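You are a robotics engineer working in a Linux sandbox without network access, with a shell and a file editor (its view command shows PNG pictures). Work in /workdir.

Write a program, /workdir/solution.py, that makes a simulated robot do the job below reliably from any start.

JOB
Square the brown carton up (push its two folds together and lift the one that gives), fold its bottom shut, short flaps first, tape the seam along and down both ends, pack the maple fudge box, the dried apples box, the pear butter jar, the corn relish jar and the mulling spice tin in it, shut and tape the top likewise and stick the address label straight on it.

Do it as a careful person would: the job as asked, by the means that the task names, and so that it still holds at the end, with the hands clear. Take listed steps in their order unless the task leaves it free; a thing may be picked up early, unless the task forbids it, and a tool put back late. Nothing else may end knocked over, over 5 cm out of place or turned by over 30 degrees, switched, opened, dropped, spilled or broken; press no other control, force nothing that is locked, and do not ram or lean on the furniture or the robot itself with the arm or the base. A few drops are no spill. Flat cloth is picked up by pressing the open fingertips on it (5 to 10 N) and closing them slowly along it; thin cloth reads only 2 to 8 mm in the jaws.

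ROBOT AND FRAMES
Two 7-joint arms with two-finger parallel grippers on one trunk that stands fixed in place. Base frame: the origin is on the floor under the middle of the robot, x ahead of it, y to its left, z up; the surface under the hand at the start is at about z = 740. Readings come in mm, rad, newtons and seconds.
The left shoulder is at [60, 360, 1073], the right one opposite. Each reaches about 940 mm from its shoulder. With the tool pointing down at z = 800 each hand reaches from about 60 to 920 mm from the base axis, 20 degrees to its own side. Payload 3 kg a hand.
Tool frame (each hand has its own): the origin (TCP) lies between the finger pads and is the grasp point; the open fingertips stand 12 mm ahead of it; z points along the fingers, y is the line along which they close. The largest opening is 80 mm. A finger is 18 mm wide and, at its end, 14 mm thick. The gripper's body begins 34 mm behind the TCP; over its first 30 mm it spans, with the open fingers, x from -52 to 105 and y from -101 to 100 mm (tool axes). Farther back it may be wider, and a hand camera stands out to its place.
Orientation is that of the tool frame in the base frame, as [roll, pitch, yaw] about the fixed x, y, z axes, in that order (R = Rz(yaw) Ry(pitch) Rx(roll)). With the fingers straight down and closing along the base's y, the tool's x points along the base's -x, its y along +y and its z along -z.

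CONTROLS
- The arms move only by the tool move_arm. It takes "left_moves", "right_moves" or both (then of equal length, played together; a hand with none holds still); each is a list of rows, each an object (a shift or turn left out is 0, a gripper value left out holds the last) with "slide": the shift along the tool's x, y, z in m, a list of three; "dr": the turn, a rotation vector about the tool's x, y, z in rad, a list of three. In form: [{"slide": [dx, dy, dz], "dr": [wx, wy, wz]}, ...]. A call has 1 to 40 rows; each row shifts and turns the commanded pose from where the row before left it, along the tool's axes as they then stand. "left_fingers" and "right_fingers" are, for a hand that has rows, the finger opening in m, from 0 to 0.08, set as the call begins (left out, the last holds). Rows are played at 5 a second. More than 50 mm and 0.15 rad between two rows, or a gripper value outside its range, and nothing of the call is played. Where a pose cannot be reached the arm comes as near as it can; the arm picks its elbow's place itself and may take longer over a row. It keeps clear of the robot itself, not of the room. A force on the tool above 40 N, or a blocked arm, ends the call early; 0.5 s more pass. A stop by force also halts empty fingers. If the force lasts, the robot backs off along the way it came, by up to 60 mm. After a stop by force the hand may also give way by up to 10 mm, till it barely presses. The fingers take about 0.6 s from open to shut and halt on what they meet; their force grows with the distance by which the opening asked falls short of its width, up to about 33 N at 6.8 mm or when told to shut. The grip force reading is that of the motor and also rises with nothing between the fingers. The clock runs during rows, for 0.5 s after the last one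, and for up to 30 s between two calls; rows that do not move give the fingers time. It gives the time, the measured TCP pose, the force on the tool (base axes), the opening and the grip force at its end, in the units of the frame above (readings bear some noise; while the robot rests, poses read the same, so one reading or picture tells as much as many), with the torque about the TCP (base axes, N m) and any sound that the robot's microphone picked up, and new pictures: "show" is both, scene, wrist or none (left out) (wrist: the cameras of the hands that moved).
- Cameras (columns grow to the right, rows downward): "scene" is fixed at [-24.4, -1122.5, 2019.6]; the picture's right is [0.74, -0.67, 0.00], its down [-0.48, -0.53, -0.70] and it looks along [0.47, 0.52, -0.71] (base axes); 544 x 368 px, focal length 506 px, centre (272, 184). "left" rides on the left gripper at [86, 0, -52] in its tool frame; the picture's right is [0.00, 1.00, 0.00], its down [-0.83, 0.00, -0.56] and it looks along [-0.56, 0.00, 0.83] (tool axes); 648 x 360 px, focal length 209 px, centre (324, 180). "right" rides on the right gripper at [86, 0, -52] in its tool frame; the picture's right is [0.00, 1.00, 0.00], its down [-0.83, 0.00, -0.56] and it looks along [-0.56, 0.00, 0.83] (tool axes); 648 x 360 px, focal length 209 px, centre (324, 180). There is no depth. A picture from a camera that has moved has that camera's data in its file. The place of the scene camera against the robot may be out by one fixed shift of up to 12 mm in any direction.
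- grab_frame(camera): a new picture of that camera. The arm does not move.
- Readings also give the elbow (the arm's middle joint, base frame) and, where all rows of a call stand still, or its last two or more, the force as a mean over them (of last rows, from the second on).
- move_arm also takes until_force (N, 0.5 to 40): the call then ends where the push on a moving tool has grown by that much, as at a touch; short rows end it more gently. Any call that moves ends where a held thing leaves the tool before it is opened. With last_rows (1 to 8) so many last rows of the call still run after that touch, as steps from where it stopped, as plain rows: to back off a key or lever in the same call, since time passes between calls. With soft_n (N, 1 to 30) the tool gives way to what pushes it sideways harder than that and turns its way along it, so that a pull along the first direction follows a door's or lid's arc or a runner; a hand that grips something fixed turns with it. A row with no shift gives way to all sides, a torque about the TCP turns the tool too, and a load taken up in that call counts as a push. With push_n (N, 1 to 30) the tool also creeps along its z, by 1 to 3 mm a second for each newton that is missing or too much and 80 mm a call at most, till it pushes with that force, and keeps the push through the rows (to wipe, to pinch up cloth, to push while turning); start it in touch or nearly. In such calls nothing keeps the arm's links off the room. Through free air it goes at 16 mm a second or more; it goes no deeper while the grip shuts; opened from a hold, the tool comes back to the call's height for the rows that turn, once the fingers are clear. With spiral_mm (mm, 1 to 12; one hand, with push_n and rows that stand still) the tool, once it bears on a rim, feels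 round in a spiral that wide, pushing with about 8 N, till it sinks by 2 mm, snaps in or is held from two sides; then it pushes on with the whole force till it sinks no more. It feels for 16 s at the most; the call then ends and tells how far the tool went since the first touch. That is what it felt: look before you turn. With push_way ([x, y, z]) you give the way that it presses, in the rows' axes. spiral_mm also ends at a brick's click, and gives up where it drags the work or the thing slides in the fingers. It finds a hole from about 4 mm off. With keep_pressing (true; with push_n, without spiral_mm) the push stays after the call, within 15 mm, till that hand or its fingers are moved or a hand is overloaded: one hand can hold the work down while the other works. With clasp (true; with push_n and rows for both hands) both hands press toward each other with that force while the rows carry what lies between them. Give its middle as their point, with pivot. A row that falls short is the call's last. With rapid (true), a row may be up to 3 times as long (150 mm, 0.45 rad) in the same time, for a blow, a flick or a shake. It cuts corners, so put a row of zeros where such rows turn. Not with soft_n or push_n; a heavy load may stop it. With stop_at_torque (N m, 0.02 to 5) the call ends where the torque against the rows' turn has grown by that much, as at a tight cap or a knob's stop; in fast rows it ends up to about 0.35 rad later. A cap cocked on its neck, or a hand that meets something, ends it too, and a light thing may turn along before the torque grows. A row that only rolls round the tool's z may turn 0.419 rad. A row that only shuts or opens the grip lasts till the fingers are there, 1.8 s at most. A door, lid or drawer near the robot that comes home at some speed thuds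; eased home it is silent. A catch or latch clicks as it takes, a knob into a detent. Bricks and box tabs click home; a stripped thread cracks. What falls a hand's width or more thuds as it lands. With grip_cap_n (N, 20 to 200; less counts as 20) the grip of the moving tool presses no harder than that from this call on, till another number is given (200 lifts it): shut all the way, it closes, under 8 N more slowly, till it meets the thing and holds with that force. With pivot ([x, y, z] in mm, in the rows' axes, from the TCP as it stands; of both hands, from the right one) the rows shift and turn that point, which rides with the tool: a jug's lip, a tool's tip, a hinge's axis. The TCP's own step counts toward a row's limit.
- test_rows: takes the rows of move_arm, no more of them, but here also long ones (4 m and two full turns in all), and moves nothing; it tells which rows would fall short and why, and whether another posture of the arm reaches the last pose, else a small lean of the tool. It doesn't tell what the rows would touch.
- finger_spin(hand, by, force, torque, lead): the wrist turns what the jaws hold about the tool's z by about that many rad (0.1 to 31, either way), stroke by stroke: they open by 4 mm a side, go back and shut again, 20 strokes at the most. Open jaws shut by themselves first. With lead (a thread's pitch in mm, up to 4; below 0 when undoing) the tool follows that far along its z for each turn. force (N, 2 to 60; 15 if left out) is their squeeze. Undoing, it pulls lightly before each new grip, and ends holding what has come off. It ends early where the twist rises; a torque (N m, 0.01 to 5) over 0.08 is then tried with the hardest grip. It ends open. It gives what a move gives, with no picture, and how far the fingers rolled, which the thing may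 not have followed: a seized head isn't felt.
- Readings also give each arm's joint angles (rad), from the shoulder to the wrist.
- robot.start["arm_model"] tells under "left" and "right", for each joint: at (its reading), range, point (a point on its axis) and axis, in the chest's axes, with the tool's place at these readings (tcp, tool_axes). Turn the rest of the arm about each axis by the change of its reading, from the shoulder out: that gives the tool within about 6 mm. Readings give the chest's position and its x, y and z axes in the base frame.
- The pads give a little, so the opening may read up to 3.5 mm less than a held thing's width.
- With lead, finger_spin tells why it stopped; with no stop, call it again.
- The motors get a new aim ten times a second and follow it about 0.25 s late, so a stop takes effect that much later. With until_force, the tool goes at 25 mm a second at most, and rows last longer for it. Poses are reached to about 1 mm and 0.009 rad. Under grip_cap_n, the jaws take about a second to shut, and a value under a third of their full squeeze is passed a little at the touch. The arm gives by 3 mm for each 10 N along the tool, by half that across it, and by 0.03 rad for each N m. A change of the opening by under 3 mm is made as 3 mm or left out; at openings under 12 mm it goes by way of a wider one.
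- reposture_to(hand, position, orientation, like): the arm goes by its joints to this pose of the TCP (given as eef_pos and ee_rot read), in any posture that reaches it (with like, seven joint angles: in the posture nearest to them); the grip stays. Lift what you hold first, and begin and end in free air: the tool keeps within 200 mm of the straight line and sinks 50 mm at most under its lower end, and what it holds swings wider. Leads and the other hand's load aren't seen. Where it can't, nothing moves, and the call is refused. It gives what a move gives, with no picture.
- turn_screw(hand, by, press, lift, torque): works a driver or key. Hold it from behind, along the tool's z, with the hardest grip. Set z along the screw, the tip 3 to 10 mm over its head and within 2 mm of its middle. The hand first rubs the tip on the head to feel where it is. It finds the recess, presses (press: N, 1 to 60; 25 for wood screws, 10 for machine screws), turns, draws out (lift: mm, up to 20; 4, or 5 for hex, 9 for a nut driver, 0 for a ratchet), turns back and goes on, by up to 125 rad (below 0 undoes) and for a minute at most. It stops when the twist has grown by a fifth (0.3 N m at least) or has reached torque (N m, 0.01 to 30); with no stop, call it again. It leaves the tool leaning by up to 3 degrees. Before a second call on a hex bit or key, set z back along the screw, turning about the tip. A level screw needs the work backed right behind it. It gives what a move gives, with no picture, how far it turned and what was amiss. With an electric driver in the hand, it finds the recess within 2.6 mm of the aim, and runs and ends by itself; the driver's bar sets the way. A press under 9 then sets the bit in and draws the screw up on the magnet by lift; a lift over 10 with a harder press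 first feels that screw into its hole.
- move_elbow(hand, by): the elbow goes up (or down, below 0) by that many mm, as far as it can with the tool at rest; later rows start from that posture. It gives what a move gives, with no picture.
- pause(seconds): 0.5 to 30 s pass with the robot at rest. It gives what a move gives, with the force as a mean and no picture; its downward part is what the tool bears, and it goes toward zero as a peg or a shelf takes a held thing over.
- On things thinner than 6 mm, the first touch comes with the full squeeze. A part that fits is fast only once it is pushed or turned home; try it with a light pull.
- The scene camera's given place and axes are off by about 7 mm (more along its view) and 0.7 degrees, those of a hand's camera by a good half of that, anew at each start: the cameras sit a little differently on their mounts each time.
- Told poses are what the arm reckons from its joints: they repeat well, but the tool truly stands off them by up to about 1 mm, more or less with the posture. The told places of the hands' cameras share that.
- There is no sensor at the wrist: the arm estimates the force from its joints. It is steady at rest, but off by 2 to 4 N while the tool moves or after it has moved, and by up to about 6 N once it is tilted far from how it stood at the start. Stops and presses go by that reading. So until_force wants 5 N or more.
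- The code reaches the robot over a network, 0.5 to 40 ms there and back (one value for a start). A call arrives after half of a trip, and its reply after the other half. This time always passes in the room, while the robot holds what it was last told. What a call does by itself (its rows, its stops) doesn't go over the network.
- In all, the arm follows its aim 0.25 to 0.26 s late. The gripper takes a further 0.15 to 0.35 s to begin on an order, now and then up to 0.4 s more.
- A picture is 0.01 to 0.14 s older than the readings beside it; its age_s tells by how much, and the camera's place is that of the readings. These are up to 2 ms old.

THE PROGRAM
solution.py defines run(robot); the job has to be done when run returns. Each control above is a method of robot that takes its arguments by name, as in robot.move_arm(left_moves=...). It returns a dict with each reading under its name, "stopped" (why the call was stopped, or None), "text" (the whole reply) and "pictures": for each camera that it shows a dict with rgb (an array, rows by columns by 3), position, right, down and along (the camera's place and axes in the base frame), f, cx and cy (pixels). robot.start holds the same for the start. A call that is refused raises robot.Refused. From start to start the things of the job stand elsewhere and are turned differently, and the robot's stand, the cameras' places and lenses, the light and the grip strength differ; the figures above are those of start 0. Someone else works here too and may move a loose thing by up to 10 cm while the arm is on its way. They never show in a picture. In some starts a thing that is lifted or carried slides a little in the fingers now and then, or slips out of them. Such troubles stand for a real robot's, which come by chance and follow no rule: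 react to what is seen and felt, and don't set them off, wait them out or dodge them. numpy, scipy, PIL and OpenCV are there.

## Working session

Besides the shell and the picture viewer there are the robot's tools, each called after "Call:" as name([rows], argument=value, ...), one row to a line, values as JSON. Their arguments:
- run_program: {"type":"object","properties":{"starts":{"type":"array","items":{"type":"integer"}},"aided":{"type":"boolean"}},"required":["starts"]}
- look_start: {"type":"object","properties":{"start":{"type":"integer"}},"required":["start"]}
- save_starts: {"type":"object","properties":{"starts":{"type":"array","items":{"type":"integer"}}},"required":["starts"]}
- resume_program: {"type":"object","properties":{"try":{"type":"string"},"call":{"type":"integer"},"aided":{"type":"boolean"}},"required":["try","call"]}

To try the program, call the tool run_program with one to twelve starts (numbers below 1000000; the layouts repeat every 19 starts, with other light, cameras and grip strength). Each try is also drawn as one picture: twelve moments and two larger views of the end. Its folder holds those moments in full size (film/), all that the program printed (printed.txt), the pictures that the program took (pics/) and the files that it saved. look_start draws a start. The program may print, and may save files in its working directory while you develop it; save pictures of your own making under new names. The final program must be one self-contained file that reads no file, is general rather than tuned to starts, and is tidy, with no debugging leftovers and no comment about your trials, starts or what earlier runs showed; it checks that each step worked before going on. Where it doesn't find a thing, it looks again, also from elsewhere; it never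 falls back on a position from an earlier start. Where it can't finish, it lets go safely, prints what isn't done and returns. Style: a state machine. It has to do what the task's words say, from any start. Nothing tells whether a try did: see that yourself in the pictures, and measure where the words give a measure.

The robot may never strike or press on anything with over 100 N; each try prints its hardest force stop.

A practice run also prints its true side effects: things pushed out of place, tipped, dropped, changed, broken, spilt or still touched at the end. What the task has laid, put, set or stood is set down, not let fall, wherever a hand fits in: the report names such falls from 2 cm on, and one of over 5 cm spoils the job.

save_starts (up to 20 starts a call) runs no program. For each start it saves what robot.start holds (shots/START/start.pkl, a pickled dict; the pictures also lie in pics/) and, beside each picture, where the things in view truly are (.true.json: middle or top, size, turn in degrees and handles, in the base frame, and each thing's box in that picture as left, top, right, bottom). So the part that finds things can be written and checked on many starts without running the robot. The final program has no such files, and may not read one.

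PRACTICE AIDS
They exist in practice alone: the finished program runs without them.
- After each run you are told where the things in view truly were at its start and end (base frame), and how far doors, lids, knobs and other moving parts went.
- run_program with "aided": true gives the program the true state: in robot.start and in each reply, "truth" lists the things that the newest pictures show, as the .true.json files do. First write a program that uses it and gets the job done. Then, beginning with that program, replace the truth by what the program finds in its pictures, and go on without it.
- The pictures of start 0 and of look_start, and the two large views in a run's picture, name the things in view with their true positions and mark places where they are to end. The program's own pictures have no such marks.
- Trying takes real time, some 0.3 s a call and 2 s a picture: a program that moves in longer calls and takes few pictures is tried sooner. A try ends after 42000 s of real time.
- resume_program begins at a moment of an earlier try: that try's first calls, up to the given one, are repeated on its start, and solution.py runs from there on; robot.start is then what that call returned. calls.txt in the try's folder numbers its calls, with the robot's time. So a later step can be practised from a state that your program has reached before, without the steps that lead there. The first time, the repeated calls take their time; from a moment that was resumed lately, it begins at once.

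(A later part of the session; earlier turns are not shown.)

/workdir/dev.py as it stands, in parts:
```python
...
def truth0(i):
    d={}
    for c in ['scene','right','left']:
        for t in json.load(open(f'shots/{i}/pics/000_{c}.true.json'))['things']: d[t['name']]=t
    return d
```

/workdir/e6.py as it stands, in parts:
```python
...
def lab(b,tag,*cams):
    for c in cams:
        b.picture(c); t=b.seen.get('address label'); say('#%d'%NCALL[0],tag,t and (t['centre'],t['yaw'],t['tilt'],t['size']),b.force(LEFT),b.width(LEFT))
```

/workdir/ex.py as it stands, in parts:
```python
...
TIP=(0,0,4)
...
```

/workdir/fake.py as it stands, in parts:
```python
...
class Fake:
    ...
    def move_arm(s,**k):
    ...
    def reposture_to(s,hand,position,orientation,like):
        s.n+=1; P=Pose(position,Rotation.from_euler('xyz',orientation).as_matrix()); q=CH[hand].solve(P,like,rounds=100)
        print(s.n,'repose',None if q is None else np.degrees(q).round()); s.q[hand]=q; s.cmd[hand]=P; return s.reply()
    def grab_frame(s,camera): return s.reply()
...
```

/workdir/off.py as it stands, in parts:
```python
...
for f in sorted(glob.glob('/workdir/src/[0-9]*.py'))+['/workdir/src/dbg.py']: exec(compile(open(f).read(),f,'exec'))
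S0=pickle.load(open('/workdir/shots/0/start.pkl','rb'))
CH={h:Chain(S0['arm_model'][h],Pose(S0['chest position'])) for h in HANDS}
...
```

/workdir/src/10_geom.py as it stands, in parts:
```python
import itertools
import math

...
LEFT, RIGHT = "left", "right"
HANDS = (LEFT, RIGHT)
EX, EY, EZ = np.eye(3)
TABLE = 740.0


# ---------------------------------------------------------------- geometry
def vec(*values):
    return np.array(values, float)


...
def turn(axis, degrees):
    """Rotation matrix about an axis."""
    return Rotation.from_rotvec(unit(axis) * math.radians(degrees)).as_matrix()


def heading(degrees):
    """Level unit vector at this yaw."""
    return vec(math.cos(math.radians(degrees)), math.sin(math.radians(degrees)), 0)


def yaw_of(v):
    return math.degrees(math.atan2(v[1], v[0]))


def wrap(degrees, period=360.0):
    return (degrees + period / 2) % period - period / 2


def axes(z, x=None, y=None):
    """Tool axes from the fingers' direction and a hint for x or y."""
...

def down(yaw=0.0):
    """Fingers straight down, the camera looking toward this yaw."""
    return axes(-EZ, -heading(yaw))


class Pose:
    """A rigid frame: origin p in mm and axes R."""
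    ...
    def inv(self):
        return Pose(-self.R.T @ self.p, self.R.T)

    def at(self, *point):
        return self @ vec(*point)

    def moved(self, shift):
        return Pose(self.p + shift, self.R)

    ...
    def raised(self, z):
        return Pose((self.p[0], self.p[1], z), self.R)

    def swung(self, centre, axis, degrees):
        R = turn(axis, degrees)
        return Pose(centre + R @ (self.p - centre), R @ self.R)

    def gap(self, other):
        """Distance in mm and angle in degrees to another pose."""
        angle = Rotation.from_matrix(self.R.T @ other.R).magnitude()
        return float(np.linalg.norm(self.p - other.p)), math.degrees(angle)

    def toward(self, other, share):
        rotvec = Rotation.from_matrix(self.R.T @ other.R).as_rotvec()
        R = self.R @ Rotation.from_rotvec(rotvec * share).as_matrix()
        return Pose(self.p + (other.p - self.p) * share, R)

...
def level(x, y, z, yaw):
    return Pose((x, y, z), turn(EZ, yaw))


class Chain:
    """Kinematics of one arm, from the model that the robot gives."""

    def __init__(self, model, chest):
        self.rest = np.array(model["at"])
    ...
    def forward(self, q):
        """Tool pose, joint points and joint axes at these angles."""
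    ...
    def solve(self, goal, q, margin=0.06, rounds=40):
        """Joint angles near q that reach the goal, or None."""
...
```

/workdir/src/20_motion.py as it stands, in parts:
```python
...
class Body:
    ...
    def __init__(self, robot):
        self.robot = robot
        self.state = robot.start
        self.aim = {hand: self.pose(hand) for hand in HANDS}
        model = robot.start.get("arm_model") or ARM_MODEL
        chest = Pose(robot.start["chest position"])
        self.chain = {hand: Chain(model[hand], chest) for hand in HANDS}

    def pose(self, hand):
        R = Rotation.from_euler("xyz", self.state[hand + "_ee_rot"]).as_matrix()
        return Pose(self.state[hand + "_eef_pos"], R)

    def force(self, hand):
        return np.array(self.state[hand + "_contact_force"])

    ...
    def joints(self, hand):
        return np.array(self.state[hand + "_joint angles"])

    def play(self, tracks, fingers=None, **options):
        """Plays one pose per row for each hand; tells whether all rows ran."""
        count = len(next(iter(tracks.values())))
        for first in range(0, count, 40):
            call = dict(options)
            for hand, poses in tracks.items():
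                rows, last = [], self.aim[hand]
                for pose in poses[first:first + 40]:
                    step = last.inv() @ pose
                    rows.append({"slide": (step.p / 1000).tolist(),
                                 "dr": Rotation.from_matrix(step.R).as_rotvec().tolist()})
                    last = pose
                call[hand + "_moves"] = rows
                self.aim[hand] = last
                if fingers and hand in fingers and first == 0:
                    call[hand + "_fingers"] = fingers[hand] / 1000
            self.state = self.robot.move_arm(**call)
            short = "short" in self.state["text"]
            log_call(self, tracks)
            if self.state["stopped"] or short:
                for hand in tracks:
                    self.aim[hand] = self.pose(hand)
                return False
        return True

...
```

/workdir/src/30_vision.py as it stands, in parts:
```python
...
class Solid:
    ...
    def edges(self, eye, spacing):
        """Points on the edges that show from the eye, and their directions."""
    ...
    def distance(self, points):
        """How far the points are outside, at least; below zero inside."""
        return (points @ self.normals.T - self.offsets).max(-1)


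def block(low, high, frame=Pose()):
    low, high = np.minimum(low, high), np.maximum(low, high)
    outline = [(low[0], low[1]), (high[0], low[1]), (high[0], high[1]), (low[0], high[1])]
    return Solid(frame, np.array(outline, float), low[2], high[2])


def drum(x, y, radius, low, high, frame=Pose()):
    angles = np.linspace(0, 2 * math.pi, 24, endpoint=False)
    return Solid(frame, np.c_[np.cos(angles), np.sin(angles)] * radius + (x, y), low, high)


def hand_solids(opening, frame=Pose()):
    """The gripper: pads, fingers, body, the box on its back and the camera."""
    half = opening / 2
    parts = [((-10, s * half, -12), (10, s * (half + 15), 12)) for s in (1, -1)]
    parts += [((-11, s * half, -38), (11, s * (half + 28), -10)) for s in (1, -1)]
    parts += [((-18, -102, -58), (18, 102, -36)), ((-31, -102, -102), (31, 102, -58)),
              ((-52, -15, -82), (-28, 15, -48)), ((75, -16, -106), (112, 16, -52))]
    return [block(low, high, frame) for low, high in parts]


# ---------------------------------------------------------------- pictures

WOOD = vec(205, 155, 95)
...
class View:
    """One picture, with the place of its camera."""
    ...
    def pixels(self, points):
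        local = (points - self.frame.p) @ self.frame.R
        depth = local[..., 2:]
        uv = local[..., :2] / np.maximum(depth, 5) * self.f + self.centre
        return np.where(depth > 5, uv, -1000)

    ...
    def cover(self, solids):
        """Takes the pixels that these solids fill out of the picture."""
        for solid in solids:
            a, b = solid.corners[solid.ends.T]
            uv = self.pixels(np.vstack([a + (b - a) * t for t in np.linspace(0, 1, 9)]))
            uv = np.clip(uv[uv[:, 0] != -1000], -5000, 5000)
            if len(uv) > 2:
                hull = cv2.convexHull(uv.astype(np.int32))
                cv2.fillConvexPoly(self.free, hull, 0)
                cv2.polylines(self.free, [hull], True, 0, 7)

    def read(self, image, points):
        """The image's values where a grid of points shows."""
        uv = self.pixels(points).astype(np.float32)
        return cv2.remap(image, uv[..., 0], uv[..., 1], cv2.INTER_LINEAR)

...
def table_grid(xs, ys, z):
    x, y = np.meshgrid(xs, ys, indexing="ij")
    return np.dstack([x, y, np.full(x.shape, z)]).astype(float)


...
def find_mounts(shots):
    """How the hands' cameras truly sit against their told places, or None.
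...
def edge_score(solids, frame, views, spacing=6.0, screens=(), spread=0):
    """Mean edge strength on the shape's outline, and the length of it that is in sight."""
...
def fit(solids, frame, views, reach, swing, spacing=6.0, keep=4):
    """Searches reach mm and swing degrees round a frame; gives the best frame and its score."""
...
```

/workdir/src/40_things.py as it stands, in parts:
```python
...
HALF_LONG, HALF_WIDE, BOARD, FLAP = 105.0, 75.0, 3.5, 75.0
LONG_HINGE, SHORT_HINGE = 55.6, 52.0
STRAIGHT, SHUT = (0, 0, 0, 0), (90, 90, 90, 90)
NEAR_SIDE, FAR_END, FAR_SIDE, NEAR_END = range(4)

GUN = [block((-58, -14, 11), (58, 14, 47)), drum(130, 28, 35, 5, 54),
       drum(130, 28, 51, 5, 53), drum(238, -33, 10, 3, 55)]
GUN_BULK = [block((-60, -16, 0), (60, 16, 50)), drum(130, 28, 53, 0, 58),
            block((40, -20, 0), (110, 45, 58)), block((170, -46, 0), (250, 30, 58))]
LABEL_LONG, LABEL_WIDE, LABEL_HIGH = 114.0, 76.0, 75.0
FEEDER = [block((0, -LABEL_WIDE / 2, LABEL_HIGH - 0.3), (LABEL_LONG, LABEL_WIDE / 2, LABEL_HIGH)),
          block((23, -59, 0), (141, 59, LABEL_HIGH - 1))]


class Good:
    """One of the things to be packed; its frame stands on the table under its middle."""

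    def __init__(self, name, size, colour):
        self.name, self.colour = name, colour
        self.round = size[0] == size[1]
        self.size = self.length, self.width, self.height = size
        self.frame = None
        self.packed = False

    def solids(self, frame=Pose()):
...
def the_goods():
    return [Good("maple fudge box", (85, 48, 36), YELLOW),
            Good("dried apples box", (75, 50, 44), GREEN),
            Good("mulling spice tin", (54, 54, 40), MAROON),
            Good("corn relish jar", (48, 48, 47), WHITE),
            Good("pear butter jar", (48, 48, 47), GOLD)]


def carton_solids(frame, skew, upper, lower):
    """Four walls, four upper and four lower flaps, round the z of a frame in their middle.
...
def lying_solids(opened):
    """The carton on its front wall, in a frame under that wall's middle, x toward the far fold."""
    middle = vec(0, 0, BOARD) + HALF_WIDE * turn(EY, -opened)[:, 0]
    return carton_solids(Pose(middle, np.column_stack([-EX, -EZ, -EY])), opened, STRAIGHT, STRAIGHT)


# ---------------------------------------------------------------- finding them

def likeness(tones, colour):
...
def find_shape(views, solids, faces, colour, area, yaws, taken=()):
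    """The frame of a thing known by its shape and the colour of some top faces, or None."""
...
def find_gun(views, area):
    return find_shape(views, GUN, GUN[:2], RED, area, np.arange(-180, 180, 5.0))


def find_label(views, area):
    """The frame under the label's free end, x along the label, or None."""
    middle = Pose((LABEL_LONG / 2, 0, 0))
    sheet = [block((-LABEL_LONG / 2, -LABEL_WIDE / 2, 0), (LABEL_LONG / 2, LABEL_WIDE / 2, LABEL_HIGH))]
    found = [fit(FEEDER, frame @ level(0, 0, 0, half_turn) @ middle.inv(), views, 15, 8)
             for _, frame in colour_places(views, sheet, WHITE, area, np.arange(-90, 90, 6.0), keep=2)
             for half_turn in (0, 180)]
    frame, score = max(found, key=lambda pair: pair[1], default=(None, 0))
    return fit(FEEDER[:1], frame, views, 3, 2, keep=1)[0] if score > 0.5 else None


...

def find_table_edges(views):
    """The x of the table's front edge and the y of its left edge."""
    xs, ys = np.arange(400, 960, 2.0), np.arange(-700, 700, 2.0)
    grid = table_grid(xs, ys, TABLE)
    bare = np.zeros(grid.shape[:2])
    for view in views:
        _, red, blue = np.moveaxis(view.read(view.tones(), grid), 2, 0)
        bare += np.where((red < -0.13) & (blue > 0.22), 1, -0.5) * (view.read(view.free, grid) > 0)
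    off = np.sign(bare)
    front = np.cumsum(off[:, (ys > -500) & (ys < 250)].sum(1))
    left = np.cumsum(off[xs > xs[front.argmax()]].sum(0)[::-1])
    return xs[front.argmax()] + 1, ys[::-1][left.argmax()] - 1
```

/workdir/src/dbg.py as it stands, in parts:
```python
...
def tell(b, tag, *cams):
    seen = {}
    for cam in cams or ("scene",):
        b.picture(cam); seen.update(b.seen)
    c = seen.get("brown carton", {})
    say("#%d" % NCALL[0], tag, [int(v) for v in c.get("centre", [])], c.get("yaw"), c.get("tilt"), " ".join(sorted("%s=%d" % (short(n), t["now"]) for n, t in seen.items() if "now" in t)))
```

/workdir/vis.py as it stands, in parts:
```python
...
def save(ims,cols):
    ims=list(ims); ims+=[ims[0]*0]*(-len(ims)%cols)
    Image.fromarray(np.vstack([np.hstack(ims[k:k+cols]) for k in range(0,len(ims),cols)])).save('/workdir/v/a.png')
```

View /workdir/v/a.png

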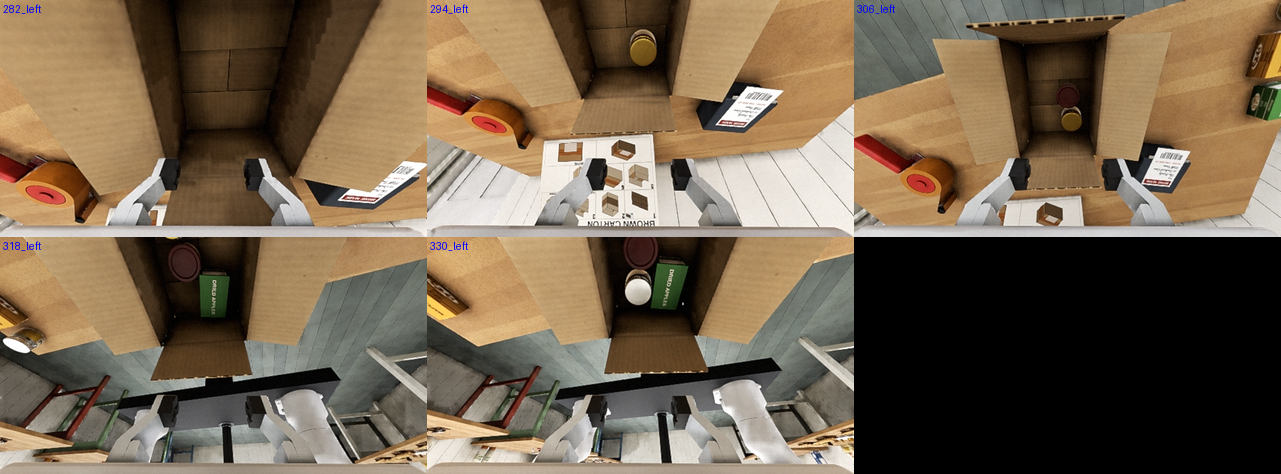

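```bash
cd /workdir && mkdir -p old && cp src/20_motion.py src/dbg.py old/ && python3 - <<'EOF'
s=open('src/10_geom.py').read()
s=s.replace('''def down(yaw=0.0):
    """Fingers straight down, the camera looking toward this yaw."""
    return axes(-EZ, -heading(yaw))
''','''def down(yaw=0.0, tilt=0.0):
    """Fingers down with the camera looking toward this yaw, and tilted that way."""
    return turn(heading(yaw - 90), tilt) @ axes(-EZ, -heading(yaw))


def sin_cos(degrees):
    return math.sin(math.radians(degrees)), math.cos(math.radians(degrees))
''')
s=s.replace('''    return Pose((x, y, z), turn(EZ, yaw))
''','''    return Pose((x, y, z), turn(EZ, yaw))


def tips_at(point, R, edge=0.0, inset=0.0):
    """The tool pose with the fingertips at a point; edge picks a spot across their width."""
    return Pose(point - R @ vec(edge, 0, TIP - inset), R)
''').replace("TABLE = 740.0\n","TABLE = 740.0\nTIP = 12.0\n")
open('src/10_geom.py','w').write(s)
s=open('src/30_vision.py').read()
s=s.replace('''        return (points @ self.normals.T - self.offsets).max(-1)
''','''        return (points @ self.normals.T - self.offsets).max(-1)

    @functools.cached_property
    def wire(self):
        """Points along all edges."""
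        return np.vstack([np.linspace(a, b, 2 + int(np.linalg.norm(b - a) / 10))
                          for a, b in self.corners[self.ends]])
''')
s=s.replace('''def hand_solids(opening''','''def clearance(these, those, enough=30.0):
    """The least gap between two lists of solids, counted up to enough."""
    least = enough
    for a, b in itertools.product(these, those):
        apart = np.maximum(a.corners.min(0) - b.corners.max(0), b.corners.min(0) - a.corners.max(0))
        if apart.max() < least:
            least = min(least, a.distance(b.wire).min(), b.distance(a.wire).min())
    return least


def hand_solids(opening''')
s=s.replace('''            a, b = solid.corners[solid.ends.T]
            uv = self.pixels(np.vstack([a + (b - a) * t for t in np.linspace(0, 1, 9)]))
''','''            uv = self.pixels(solid.wire)
''')
s=s.replace('''    parts += [((-11, s * half, -38), (11, s * (half + 28), -10)) for s in (1, -1)]
''','''    parts += [((-11, s * half, -25), (11, s * (half + 21), -12)) for s in (1, -1)]
    parts += [((-11, s * half, -38), (11, s * (half + 28), -25)) for s in (1, -1)]
''')
s=s.replace("((75, -16, -106), (112, 16, -52))]","((75, -16, -106), (112, 16, -52))]")
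open('src/30_vision.py','w').write(s)
s=open('src/10_geom.py').read().replace("import itertools\n","import functools\nimport itertools\n"); open('src/10_geom.py','w').write(s)
s=open('src/40_things.py').read()
s=s.replace('''GUN = [block((-58, -14, 11), (58, 14, 47)), drum(130, 28, 35, 5, 54),
       drum(130, 28, 51, 5, 53), drum(238, -33, 10, 3, 55)]
GUN_BULK = [block((-60, -16, 0), (60, 16, 50)), drum(130, 28, 53, 0, 58),
            block((40, -20, 0), (110, 45, 58)), block((170, -46, 0), (250, 30, 58))]
LABEL_LONG, LABEL_WIDE, LABEL_HIGH = 114.0, 76.0, 75.0
FEEDER = [block((0, -LABEL_WIDE / 2, LABEL_HIGH - 0.3), (LABEL_LONG, LABEL_WIDE / 2, LABEL_HIGH)),
          block((23, -59, 0), (141, 59, LABEL_HIGH - 1))]
''','''LABEL_LONG, LABEL_WIDE, LABEL_HIGH = 114.0, 76.0, 75.0


def gun_solids(frame=Pose()):
    """The tape gun on its side, in a frame under its handle: handle, hub, roll, roller."""
    return [block((-58, -10, 14), (68, 10, 46), frame), drum(129.5, 28, 38, 8, 56.5, frame),
            drum(129.5, 28, 53, 8, 56, frame), drum(238, -33, 10, 3, 55, frame)]


def feeder_solids(frame=Pose()):
    """The label and its feeder, in a frame under the label's free end."""
    half = LABEL_WIDE / 2
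    return [block((0, -half, LABEL_HIGH - 0.3), (LABEL_LONG, half, LABEL_HIGH), frame),
            block((23, -59, 0), (141, 59, LABEL_HIGH - 1), frame)]
''')
s=s.replace("find_shape(views, GUN, GUN[:2],","find_shape(views, gun_solids(), gun_solids()[:2],").replace("fit(FEEDER, frame","fit(feeder_solids(), frame").replace("fit(FEEDER[:1]","fit(feeder_solids()[:1]")
s=s.replace("NEAR_SIDE, FAR_END, FAR_SIDE, NEAR_END = range(4)","RIGHT_SIDE, FAR_END, LEFT_SIDE, NEAR_END = range(4)")
s=s.replace('''# ---------------------------------------------------------------- finding them
''','''class Carton:
    """The standing carton; its frame is on the table under it, x along the seam toward the robot."""

    def __init__(self, frame, skew):
        self.frame, self.skew = frame, skew
        self.upper, self.lower = list(STRAIGHT), STRAIGHT

    @property
    def middle(self):
        return LONG_HINGE + (FLAP if self.lower == STRAIGHT else BOARD / 2)

    @property
    def top(self):
        """The height of the shut long flaps over the table."""
        return self.middle + LONG_HINGE + BOARD / 2

    def solids(self, frame=Pose()):
        return carton_solids(frame @ Pose(EZ * self.middle), self.skew, self.upper, self.lower)

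    def over(self, x, y, height=0.0):
        """A point given from the middle of the shut top."""
        return self.frame.at(x, y, self.top + height)

    def inward(self, side):
        """The yaw that points from a side to the middle."""
        return self.frame.yaw - 90 + 90 * side

    def on_flap(self, side, angle, radius, along=0.0, face=1):
        """A point on the outer (1) or inner (-1) face of an upper flap, were it at this angle."""
        s, c = sin_cos(angle)
        reach, hinge = (HALF_LONG, SHORT_HINGE) if side % 2 else (HALF_WIDE, LONG_HINGE)
        out = reach + BOARD / 2 - radius * s + face * BOARD / 2 * c
        up = self.middle + hinge + radius * c + face * BOARD / 2 * s
        return self.frame.at(along, 0, up) - heading(self.inward(side)) * out

    def flap_support(self, views, side, angle, spread):
        """How well an upper flap's edges would show at this angle."""
        trial = copy.copy(self)
        trial.upper = self.upper[:side] + [angle] + self.upper[side + 1:]
        others = trial.solids()
        flap = others.pop(4 + side)
        score, length = edge_score([flap], self.frame, views, 8.0, others, spread)
        return score * length / (length + 150)

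    def measure(self, views, reach, flaps, skews):
        """Fits the place, the skew and the flaps {side: (low, high)}; gives the fit's score."""
        self.frame, _ = fit(self.solids(), self.frame, views, reach, 6 + reach / 5, 10.0)
        for spread, step in ((1, 3.0), (0, 1.0)):
            for side, (low, high) in flaps.items():
                if not spread:
                    low, high = self.upper[side] - 3, self.upper[side] + 3
                self.upper[side] = max(np.arange(low, high + 0.1, step),
                                       key=lambda angle: self.flap_support(views, side, angle, spread))
            found = []
            for self.skew in self.skew + step * np.array(skews):
                found.append((*fit(self.solids(), self.frame, views, 0, 2, 10.0, keep=1), self.skew))
            self.frame, score, self.skew = max(found, key=lambda result: result[1])
        return score


# ---------------------------------------------------------------- finding them
''')
s=s.replace('''def find_table_edges(views):''','''def find_lying_carton(views, frame, angles):
    """The carton lying near a frame, opened by one of these angles: (frame, angle, score)."""
    found = [(*fit(lying_solids(angle), frame, views, 30, 6, 12.0, keep=2), angle) for angle in angles]
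    frame, _, angle = max(found, key=lambda result: result[1])
    found = [(*fit(lying_solids(angle + more), frame, views, 3, 1, 10.0, keep=1), angle + more)
             for more in (-2, -1, 0, 1, 2)]
    frame, score, angle = max(found, key=lambda result: result[1])
    return frame, angle, score


def find_table_edges(views):''')
open('src/40_things.py','w').write(s)
s=open('src/10_geom.py').read().replace("import functools\n","import copy\nimport functools\n"); open('src/10_geom.py','w').write(s)
EOF
rm src/20_motion.py; cat > src/45_body.py <<'EOF'


# ---------------------------------------------------------------- the robot

REST = {LEFT: Pose((520, 330, 1060), down(0)), RIGHT: Pose((540, -480, 1060), down(0))}
REST_JOINTS = np.radians([0, 0, 0, 130, 0, 50, 0])
MIDDLE_YAW = {LEFT: -75.0, RIGHT: 50.0}
YAW_RANGE = 150.0


class Trouble(Exception):
    """A step did not work as planned."""


class Body:
    """The two arms, moved along poses given in the base frame."""

    def __init__(self, robot):
        self.robot = robot
        self.state = robot.start
        self.aim = {hand: self.pose(hand) for hand in HANDS}
        chest = Pose(robot.start["chest position"])
        self.chain = {hand: Chain(robot.start["arm_model"][hand], chest) for hand in HANDS}

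    def pose(self, hand):
        R = Rotation.from_euler("xyz", self.state[hand + "_ee_rot"]).as_matrix()
        return Pose(self.state[hand + "_eef_pos"], R)

    def force(self, hand):
        return np.array(self.state[hand + "_contact_force"])

    def width(self, hand):
        return self.state[hand + "_width"]

    def joints(self, hand):
        return np.array(self.state[hand + "_joint angles"])

    def heard(self, sound):
        return any(line.startswith("heard") and sound in line for line in self.state["text"].split("\n"))

    def reaches(self, hand, pose):
        if abs(wrap(look_yaw(pose) - MIDDLE_YAW[hand])) > YAW_RANGE:
            return False
        return self.chain[hand].solve(pose, REST_JOINTS) is not None

    def solids(self, hand):
        """The gripper, then the wrist and the forearm."""
        tool = self.pose(hand)
        points = self.chain[hand].forward(self.joints(hand))[1]
        forearm = points[3] - points[5]
        return hand_solids(self.width(hand), tool) + [
            drum(0, 0, 55, -270, -100, tool),
            drum(0, 0, 70, -70, np.linalg.norm(forearm), Pose(points[5], axes(forearm, EZ)))]

    def settle(self, *hands):
        """In free air, takes the measured poses as the commanded ones."""
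        for hand in hands:
            self.aim[hand] = self.pose(hand)

    def play(self, tracks, fingers=None, **options):
        """Plays one pose a row for each hand; gives False if a touch that was asked for ended it."""
        count = len(next(iter(tracks.values())))
        for first in range(0, count, 40):
            call = dict(options)
            for hand, poses in tracks.items():
                steps = [a.inv() @ b for a, b in zip([self.aim[hand]] + poses[first:], poses[first:first + 40])]
                call[hand + "_moves"] = [{"slide": (step.p / 1000).tolist(),
                                          "dr": Rotation.from_matrix(step.R).as_rotvec().tolist()}
                                         for step in steps]
                self.aim[hand] = poses[first + len(steps) - 1]
                if fingers and hand in fingers and first == 0:
                    call[hand + "_fingers"] = fingers[hand] / 1000
            self.state = self.robot.move_arm(**call)
            short = "short by" in self.state["text"]
            if short or self.state["stopped"]:
                self.settle(*tracks)
                if short or "until_force" not in options:
                    raise Trouble("a move was cut short: %s" % (self.state["stopped"] or "out of reach"))
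                return False
        return True

    def follow(self, paths, step=40.0, swing=8.0, **options):
        """Moves hands through equally many waypoints, by step mm and swing degrees a row at most."""
        tracks = {hand: [] for hand in paths}
        last = {hand: self.aim[hand] for hand in paths}
        for waypoints in zip(*paths.values()):
            gaps = [last[hand].gap(pose) for hand, pose in zip(paths, waypoints)]
            rows = max(1, *(math.ceil(max(mm / step, deg / swing) - 1e-6) for mm, deg in gaps))
            for hand, pose in zip(paths, waypoints):
                tracks[hand] += [last[hand].toward(pose, (i + 1) / rows) for i in range(rows)]
                last[hand] = pose
        return self.play(tracks, **options)

    def go(self, hand, *poses, opening=None, **options):
        fingers = None if opening is None else {hand: opening}
        return self.follow({hand: poses}, fingers=fingers, **options)

    def shift(self, hand, by, **options):
        return self.go(hand, self.aim[hand].moved(by), **options)

    def route(self, hand, pose, height):
        """Waypoints up to a height, over and down to a pose, the wrist turning the way it can."""
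        start = self.aim[hand]
        first = start.raised(max(start.p[2], height))
        last = pose.raised(max(pose.p[2], height))
        a, b = (wrap(look_yaw(end) - MIDDLE_YAW[hand]) for end in (start, pose))
        halfway = first.swung(first.p, EZ, (b - a) / 2).toward(last.swung(last.p, EZ, (a - b) / 2), 0.5)
        return [first, halfway, last, pose]

    def travel(self, poses, height, **options):
        """Takes one or both hands through free air to these poses."""
        self.follow({hand: self.route(hand, pose, height) for hand, pose in poses.items()}, **options)
        self.settle(*poses)

    def rest(self, hand, pose=None):
        """Goes by the joints to the usual posture, from free air."""
        pose = pose or REST[hand]
        like = self.chain[hand].solve(pose, REST_JOINTS)
        self.state = self.robot.reposture_to(
            hand=hand, position=pose.p.tolist(), like=(REST_JOINTS if like is None else like).tolist(),
            orientation=Rotation.from_matrix(pose.R).as_euler("xyz").tolist())
        self.settle(hand)

    def grip(self, hand, opening, **options):
        """Sets the opening with the hand at rest, and gives the width that results."""
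        self.play({hand: [self.aim[hand]] * 3}, {hand: opening}, **options)
        return self.width(hand)


def look_yaw(pose):
    """The yaw that a hand faces, as down() takes it."""
    return yaw_of(pose.R[:, 1]) - 90


class Eyes:
    """The hands' cameras, corrected for their mounts and their colour casts."""

    def __init__(self, body):
        self.body = body
        self.mount = {hand: Pose() for hand in HANDS}
        self.gain = {hand: np.ones(3) for hand in HANDS}

    def shoot(self, hand):
        picture = self.body.robot.grab_frame(camera=hand)["pictures"][hand]
        other = RIGHT if hand == LEFT else LEFT
        return hand, picture, self.body.solids(hand)[:8] + self.body.solids(other)

    def develop(self, shot):
        hand, picture, robot_parts = shot
        view = View(picture, self.mount[hand], self.gain[hand])
        view.cover(robot_parts)
        return view

    def look(self, *hands):
        return [self.develop(self.shoot(hand)) for hand in hands]

    def calibrate(self, shots, tools):
        """Takes shots of the table, each with its tool pose and opening; tells whether it worked."""
        views = [self.develop(shot) for shot in shots]
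        mounts = find_mounts([(shot[0], view, *tool) for shot, view, tool in zip(shots, views, tools)])
        if mounts is None:
            return False
        grid = table_grid(np.arange(600, 900, 6), np.arange(-600, 280, 6), TABLE)
        for hand in HANDS:
            wood = np.vstack([view.read(view.rgb, grid)[view.read(view.free, grid) > 0]
                              for shot, view in zip(shots, views) if shot[0] == hand])
            self.mount[hand] = self.mount[hand] @ mounts[hand]
            self.gain[hand] = self.gain[hand] * WOOD / np.median(wood, 0)
        return True
EOF
cat > src/50_plan.py <<'EOF'


# ---------------------------------------------------------------- planning

FIRST_YAW, WORK_YAW = 125.0, 163.0
OVERHANG = 34.0
PARK_DEPTH, PACK_DEPTH = 22.0, 10.0
SPARE_OPENING = 14.0


def flat_room(frame):
    """The room that the lying carton and the fingers at its folds take."""
    return [block((-108, -132, 0), (258, 132, 160), frame), block((-135, -50, 0), (290, 50, 60), frame),
            block((-190, -105, 50), (-108, 105, 160), frame)]


def work_room(frame):
    """The room that the standing carton, its open flaps, the clasping hands and the gun take."""
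    return [drum(0, 0, 136, 0, 270, frame), block((-104, -156, 45), (104, 156, 135), frame),
            block((-103, -195, 76), (103, 195, 200), frame), block((-18, -225, 0), (18, 225, 80), frame),
            block((-205, -32, 45), (-100, 32, 200), frame)]


def open_carton(frame):
    """The carton as it stands while it is packed."""
    carton = Carton(frame, 90)
    carton.upper, carton.lower = [-78, 0, -78, 0], SHUT
    return carton.solids(frame)


def choose_site(room, feeder, xs, ys, yaw):
    """The site nearest to the first x and y whose room is clear of the feeder."""
    sites = [level(x, y, TABLE, yaw) for x in xs for y in ys]
    return min(sites, key=lambda site: abs(site.p[0] - xs[0]) + abs(site.p[1] - ys[0])
               - 8 * clearance(room(site), feeder, 12.0))


def drag_path(start, goal, obstacles):
    """Frames that take the flat carton to its site, as clear of other things as can be."""
    def path_by(shares):
        shift = (goal.p - start.p) * (*shares[:2], 0)
        return [start, level(*(start.p + shift), start.yaw + shares[2] * wrap(goal.yaw - start.yaw)), goal]

    def cost(path):
        frames = [a.toward(b, t) for a, b in zip(path, path[1:]) for t in (0.1, 0.3, 0.5, 0.7, 1)]
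        gaps = [clearance([block((-106, -131, 0), (256, 131, 14), f)], obstacles, 25.0) for f in frames]
        return sum((25 - gap) ** 2 for gap in gaps) + sum(a.gap(b)[0] for a, b in zip(path, path[1:]))

    return min((path_by(shares) for shares in itertools.product((0.5, 0, 1), repeat=3)), key=cost)[1:]


def grasp_pose(good, frame, yaw, pitch, depth):
    """The tool pose that takes a good standing at a frame, the fingers depth mm down its sides."""
    return tips_at(frame.at(0, 0, good.height - depth / 2), down(yaw, pitch), inset=depth / 2)


def grasp_room(good, pose, obstacles):
    """The clearance of the open hand as it comes down to a grasp."""
    opening = good.width + SPARE_OPENING
    return min(clearance(hand_solids(opening, pose.moved(EZ * up)), obstacles, 12.0) for up in (0, 35))


def grasps(body, hand, good, frame, obstacles, pitches, depth, facing):
    """The clear and reachable grasps (yaw, pitch) of a good, those near a facing first."""
    yaws = facing + np.arange(0, 360, 15) if good.round else (frame.yaw, frame.yaw + 180)
    options = []
    for yaw, pitch in itertools.product(yaws, pitches):
        room = grasp_room(good, grasp_pose(good, frame, yaw, pitch, depth), obstacles)
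        if room > 1.5:
            options.append((abs(wrap(yaw - facing)) / 30 + abs(pitch) / 4 - room, yaw, pitch))
    for _, yaw, pitch in sorted(options):
        pose = grasp_pose(good, frame, yaw, pitch, depth)
        if body.reaches(hand, pose) and body.reaches(hand, pose.moved(EZ * 70)):
            yield yaw, pitch


# Where each good goes in the carton: x, y and the pitch of the hand that puts it there.
# The boxes fill one row; the round things come down beside them.
SLOTS = {"maple fudge box": (-56, 24, 14), "dried apples box": (59, 23, 12),
         "pear butter jar": (-62, -25, 14), "corn relish jar": (62, -25, 14),
         "mulling spice tin": (-1, -21, -10)}


class Layout:
    """What stands where on the table, and where the work is done."""

    def __init__(self, body, edges, label, gun, flat, goods):
        self.body = body
        self.front, self.left = edges
        self.label, self.gun, self.flat, self.goods = label, gun, flat, goods
        feeder = feeder_solids(label)
        self.flat_site = choose_site(flat_room, feeder, self.front + 131 - OVERHANG - np.arange(0, 25, 8),
                                     np.arange(-125, -200, -10), -90)
        nearest = self.front + 76
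        self.work_site = choose_site(work_room, feeder, np.arange(max(nearest, 636), nearest - 1, -5),
                                     np.arange(-70, -160, -5), WORK_YAW)
        self.kept_free = flat_room(self.flat_site) + work_room(self.work_site)

    @property
    def area(self):
        return self.front, 950, -500, self.left

    def obstacles(self, but=None):
        """What stands on the table, the standing carton aside."""
        solids = feeder_solids(self.label) + gun_solids(self.gun)
        for good in self.goods:
            if good is not but and good.frame and not good.packed:
                solids += good.solids(good.frame)
        if self.flat:
            solids.append(block((-106, -131, 0), (256, 131, 13), self.flat))
        return solids

    def packing_grasp(self, good, frame, obstacles):
        """The yaw at which the left hand takes a good standing at a frame for packing, or None."""
        pitch = SLOTS[good.name][2]
        options = grasps(self.body, LEFT, good, frame, obstacles, [pitch], PACK_DEPTH, WORK_YAW + 90)
        return next(options, (None,))[0]

    def is_ready(self, good, frame):
        """Whether a good at this frame is out of the way and can be packed from there."""
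        later = feeder_solids(self.label) + open_carton(self.work_site)
        return (clearance(good.solids(frame), self.kept_free) > 8
                and self.packing_grasp(good, frame, later) is not None)

    def free_spots(self, good, obstacles):
        """Places with room round them, each with the good's length across the carton's seam."""
        margin = good.length / 2 + 15
        for x in np.arange(self.front + good.width / 2 + 22, 860, 15):
            for y in np.arange(self.left - margin, -100, -15):
                spot = level(x, y, TABLE, WORK_YAW + 90)
                room = block((-good.length / 2 - 10, -good.width / 2 - 26, 0),
                             (good.length / 2 + 10, good.width / 2 + 26, 80), spot)
                if clearance([room], obstacles, 1.0) > 0:
                    yield spot

    def parking_move(self, good, extra=()):
        """How to bring a good to a place where it is ready: (hand, yaw, pitch, spot, yaw there)."""
        obstacles = self.obstacles(but=good) + list(extra)
        spots = list(self.free_spots(good, obstacles))
        clear = [spot for spot in spots if clearance(good.solids(spot), self.kept_free) > 10]
        aside = self.work_site.at(40, -330, 0)
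        clear.sort(key=lambda spot: np.linalg.norm((spot.p - aside) * (0.6, 1, 0)))
        spots.sort(key=lambda spot: np.linalg.norm(spot.p - (self.front + 100, 0, TABLE)))
        for hand, places in ((LEFT, clear), (RIGHT, spots)):
            options = grasps(self.body, hand, good, good.frame, obstacles, (0, 10, 20, 30),
                             PARK_DEPTH, -40 if hand == LEFT else 30)
            for yaw, pitch in itertools.islice(options, 2):
                for spot in places[:60]:
                    spot = spot if hand == LEFT else level(*spot.p, 0)
                    pose = grasp_pose(good, spot, spot.yaw, pitch, PARK_DEPTH)
                    if (grasp_room(good, pose, obstacles) > 6 and self.body.reaches(hand, pose)
                            and (hand == RIGHT or self.is_ready(good, spot))):
                        return hand, yaw, pitch, spot
        return None
EOF
cat > /tmp/a.py <<'EOF'
from dev import truth0
exec(open('vis.py').read().replace('[1-4]*','[1-5]*'))
S0=pickle.load(open('shots/0/start.pkl','rb'))
class R: start=S0
body=Body(R)
ims=[]
for i in range(19):
    T=truth0(i); c=pickle.load(open(f'shots/{i}/start.pkl','rb'))['pictures']['left']; t0=time.time()
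    fr=lambda n:level(*T[n]['centre'][:2],740,T[n]['yaw'])
    goods=the_goods()
    for g in goods: g.frame=fr(g.name)
    V=[View(p) for p in pickle.load(open(f'shots/{i}/start.pkl','rb'))['pictures'].values()]
    for v in V: v.rgb*=WOOD/np.median(v.read(v.rgb,table_grid(np.arange(600,900,6),np.arange(-400,200,6),740)).reshape(-1,3)[lambda:0 or slice(None)] if 0 else (lambda a:a[a.sum(1)>0])(v.read(v.rgb,table_grid(np.arange(600,900,6),np.arange(-400,200,6),740)).reshape(-1,3)),0)
    e=find_table_edges(V); e=(round(e[0]/50)*50-10,round(e[1]/50)*50)
    L=Layout(body,e,fr('address label')@level(0,0,0,90)@Pose((-57,0,0)),level(720,-760,740,0),fr('brown carton'),goods)
    o=[i,e,L.flat_site.p[:2],L.work_site.p[:2],round(clearance(work_room(L.work_site),feeder_solids(L.label))),round(clearance(flat_room(L.flat_site),feeder_solids(L.label)))]
    for k in range(12):
        todo=[g for g in goods if not L.is_ready(g,g.frame)]
        if not todo: break
        todo.sort(key=lambda g:-g.frame.p[1])
        for g in todo:
            m=L.parking_move(g)
            if m: o.append('%s%s%d'%(g.name[:2],m[0][0].upper(),m[2])); g.frame=m[3]; break
        else: o.append('STUCK %s'%[(g.name[:2],g.frame.p[:2]) for g in todo]); break
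    print(*o,round(time.time()-t0),flush=True)
    pickle.dump((e,L.flat_site.p,L.work_site.p),open(f'/tmp/site{i}.pkl','wb'))
    im=np.full((200,330,3),255,np.uint8); P=lambda p:np.c_[(480-p[:,1])/2.7,(1010-p[:,0])/2.7].astype(np.int32)
    for ss,col in ((L.kept_free,(200,200,200)),(L.obstacles(),(0,120,0)),([block((e[0],-900,0),(1200,e[1],1))],(0,0,0))):
        for s in ss: cv2.polylines(im,[cv2.convexHull(P(s.corners))],True,col)
    cv2.putText(im,str(i),(3,14),0,0.5,(0,0,0)); ims.append(im)
save(ims,4)
EOF
rm -f v/a.png; timeout 570 python3 - < /tmp/a.py
```

```text
0 (540, 200) [ 637. -125.] [636. -70.] 12 30 muL0 drL20 coR0 coR0 coR0 coR0 coR0 coR0 coR0 coR0 coR0 coR0 14
1 (540, 400) [ 637. -125.] [626. -70.] 14 27 drL0 muL0 coL30 peL0 STUCK [('ma', array([741.,   8.]))] 5
2 (540, 400) [ 629. -125.] [631. -95.] 12 15 coL0 maL10 peL0 STUCK [('dr', array([848.,  91.]))] 4
3 (540, 400) [ 637. -135.] [616. -70.] 7 16 muL10 coL0 peL0 STUCK [('ma', array([872., -95.]))] 4
4 (540, 400) [ 637. -125.] [636. -70.] 30 30 muL0 drL0 peL0 maL0 3
5 (590, 400) [ 679. -135.] [666. -70.] 20 13 muL0 coL0 peL0 3
6 (540, 400) [ 629. -125.] [ 616. -155.] 12 17 coL0 muL20 peL0 STUCK [('ma', array([774., -40.]))] 4
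7 (540, 400) [ 629. -125.] [616. -70.] 9 17 peL0 maL0 muR10 muL0 coL0 5
8 (540, 300) [ 637. -125.] [ 636. -100.] 12 29 muL0 drL10 coL0 maR0 maL0 peL0 5
9 (540, 300) [ 637. -125.] [636. -70.] 20 30 drL0 coL0 maR0 maR0 maR0 maR0 maR0 maR0 maR0 maR0 maR0 maR0 8
10 (540, 350) [ 637. -125.] [636. -70.] 13 30 muL0 peL0 coL0 STUCK [('dr', array([755.,  33.])), ('ma', array([ 877., -136.]))] 5
11 (540, 300) [ 637. -125.] [ 636. -120.] 12 17 muL0 drL0 maL10 coL0 peL20 4
12 (540, 450) [ 637. -125.] [631. -75.] 13 30 muL0 peL0 maL0 STUCK [('dr', array([736., 147.])), ('co', array([887., -32.]))] 6
13 (590, 450) [ 687. -125.] [666. -75.] 9 30 muL0 peL0 STUCK [('ma', array([773.,  66.]))] 3
14 (590, 400) [ 663. -175.] [666. -70.] -20 14 drL0 coL0 maL10 peL0 3
15 (540, 450) [ 637. -125.] [ 626. -130.] 12 30 coL0 peL10 STUCK [('ma', array([879., -28.]))] 3
16 (540, 400) [ 637. -125.] [636. -70.] 22 30 drL0 coL0 peL0 maL10 3
17 (590, 450) [ 687. -125.] [666. -75.] 6 30 coL0 STUCK [('ma', array([774.,  85.])), ('pe', array([875., -26.]))] 3
18 (540, 450) [ 629. -125.] [636. -70.] 16 19 peL0 coL0 maL0 3
```

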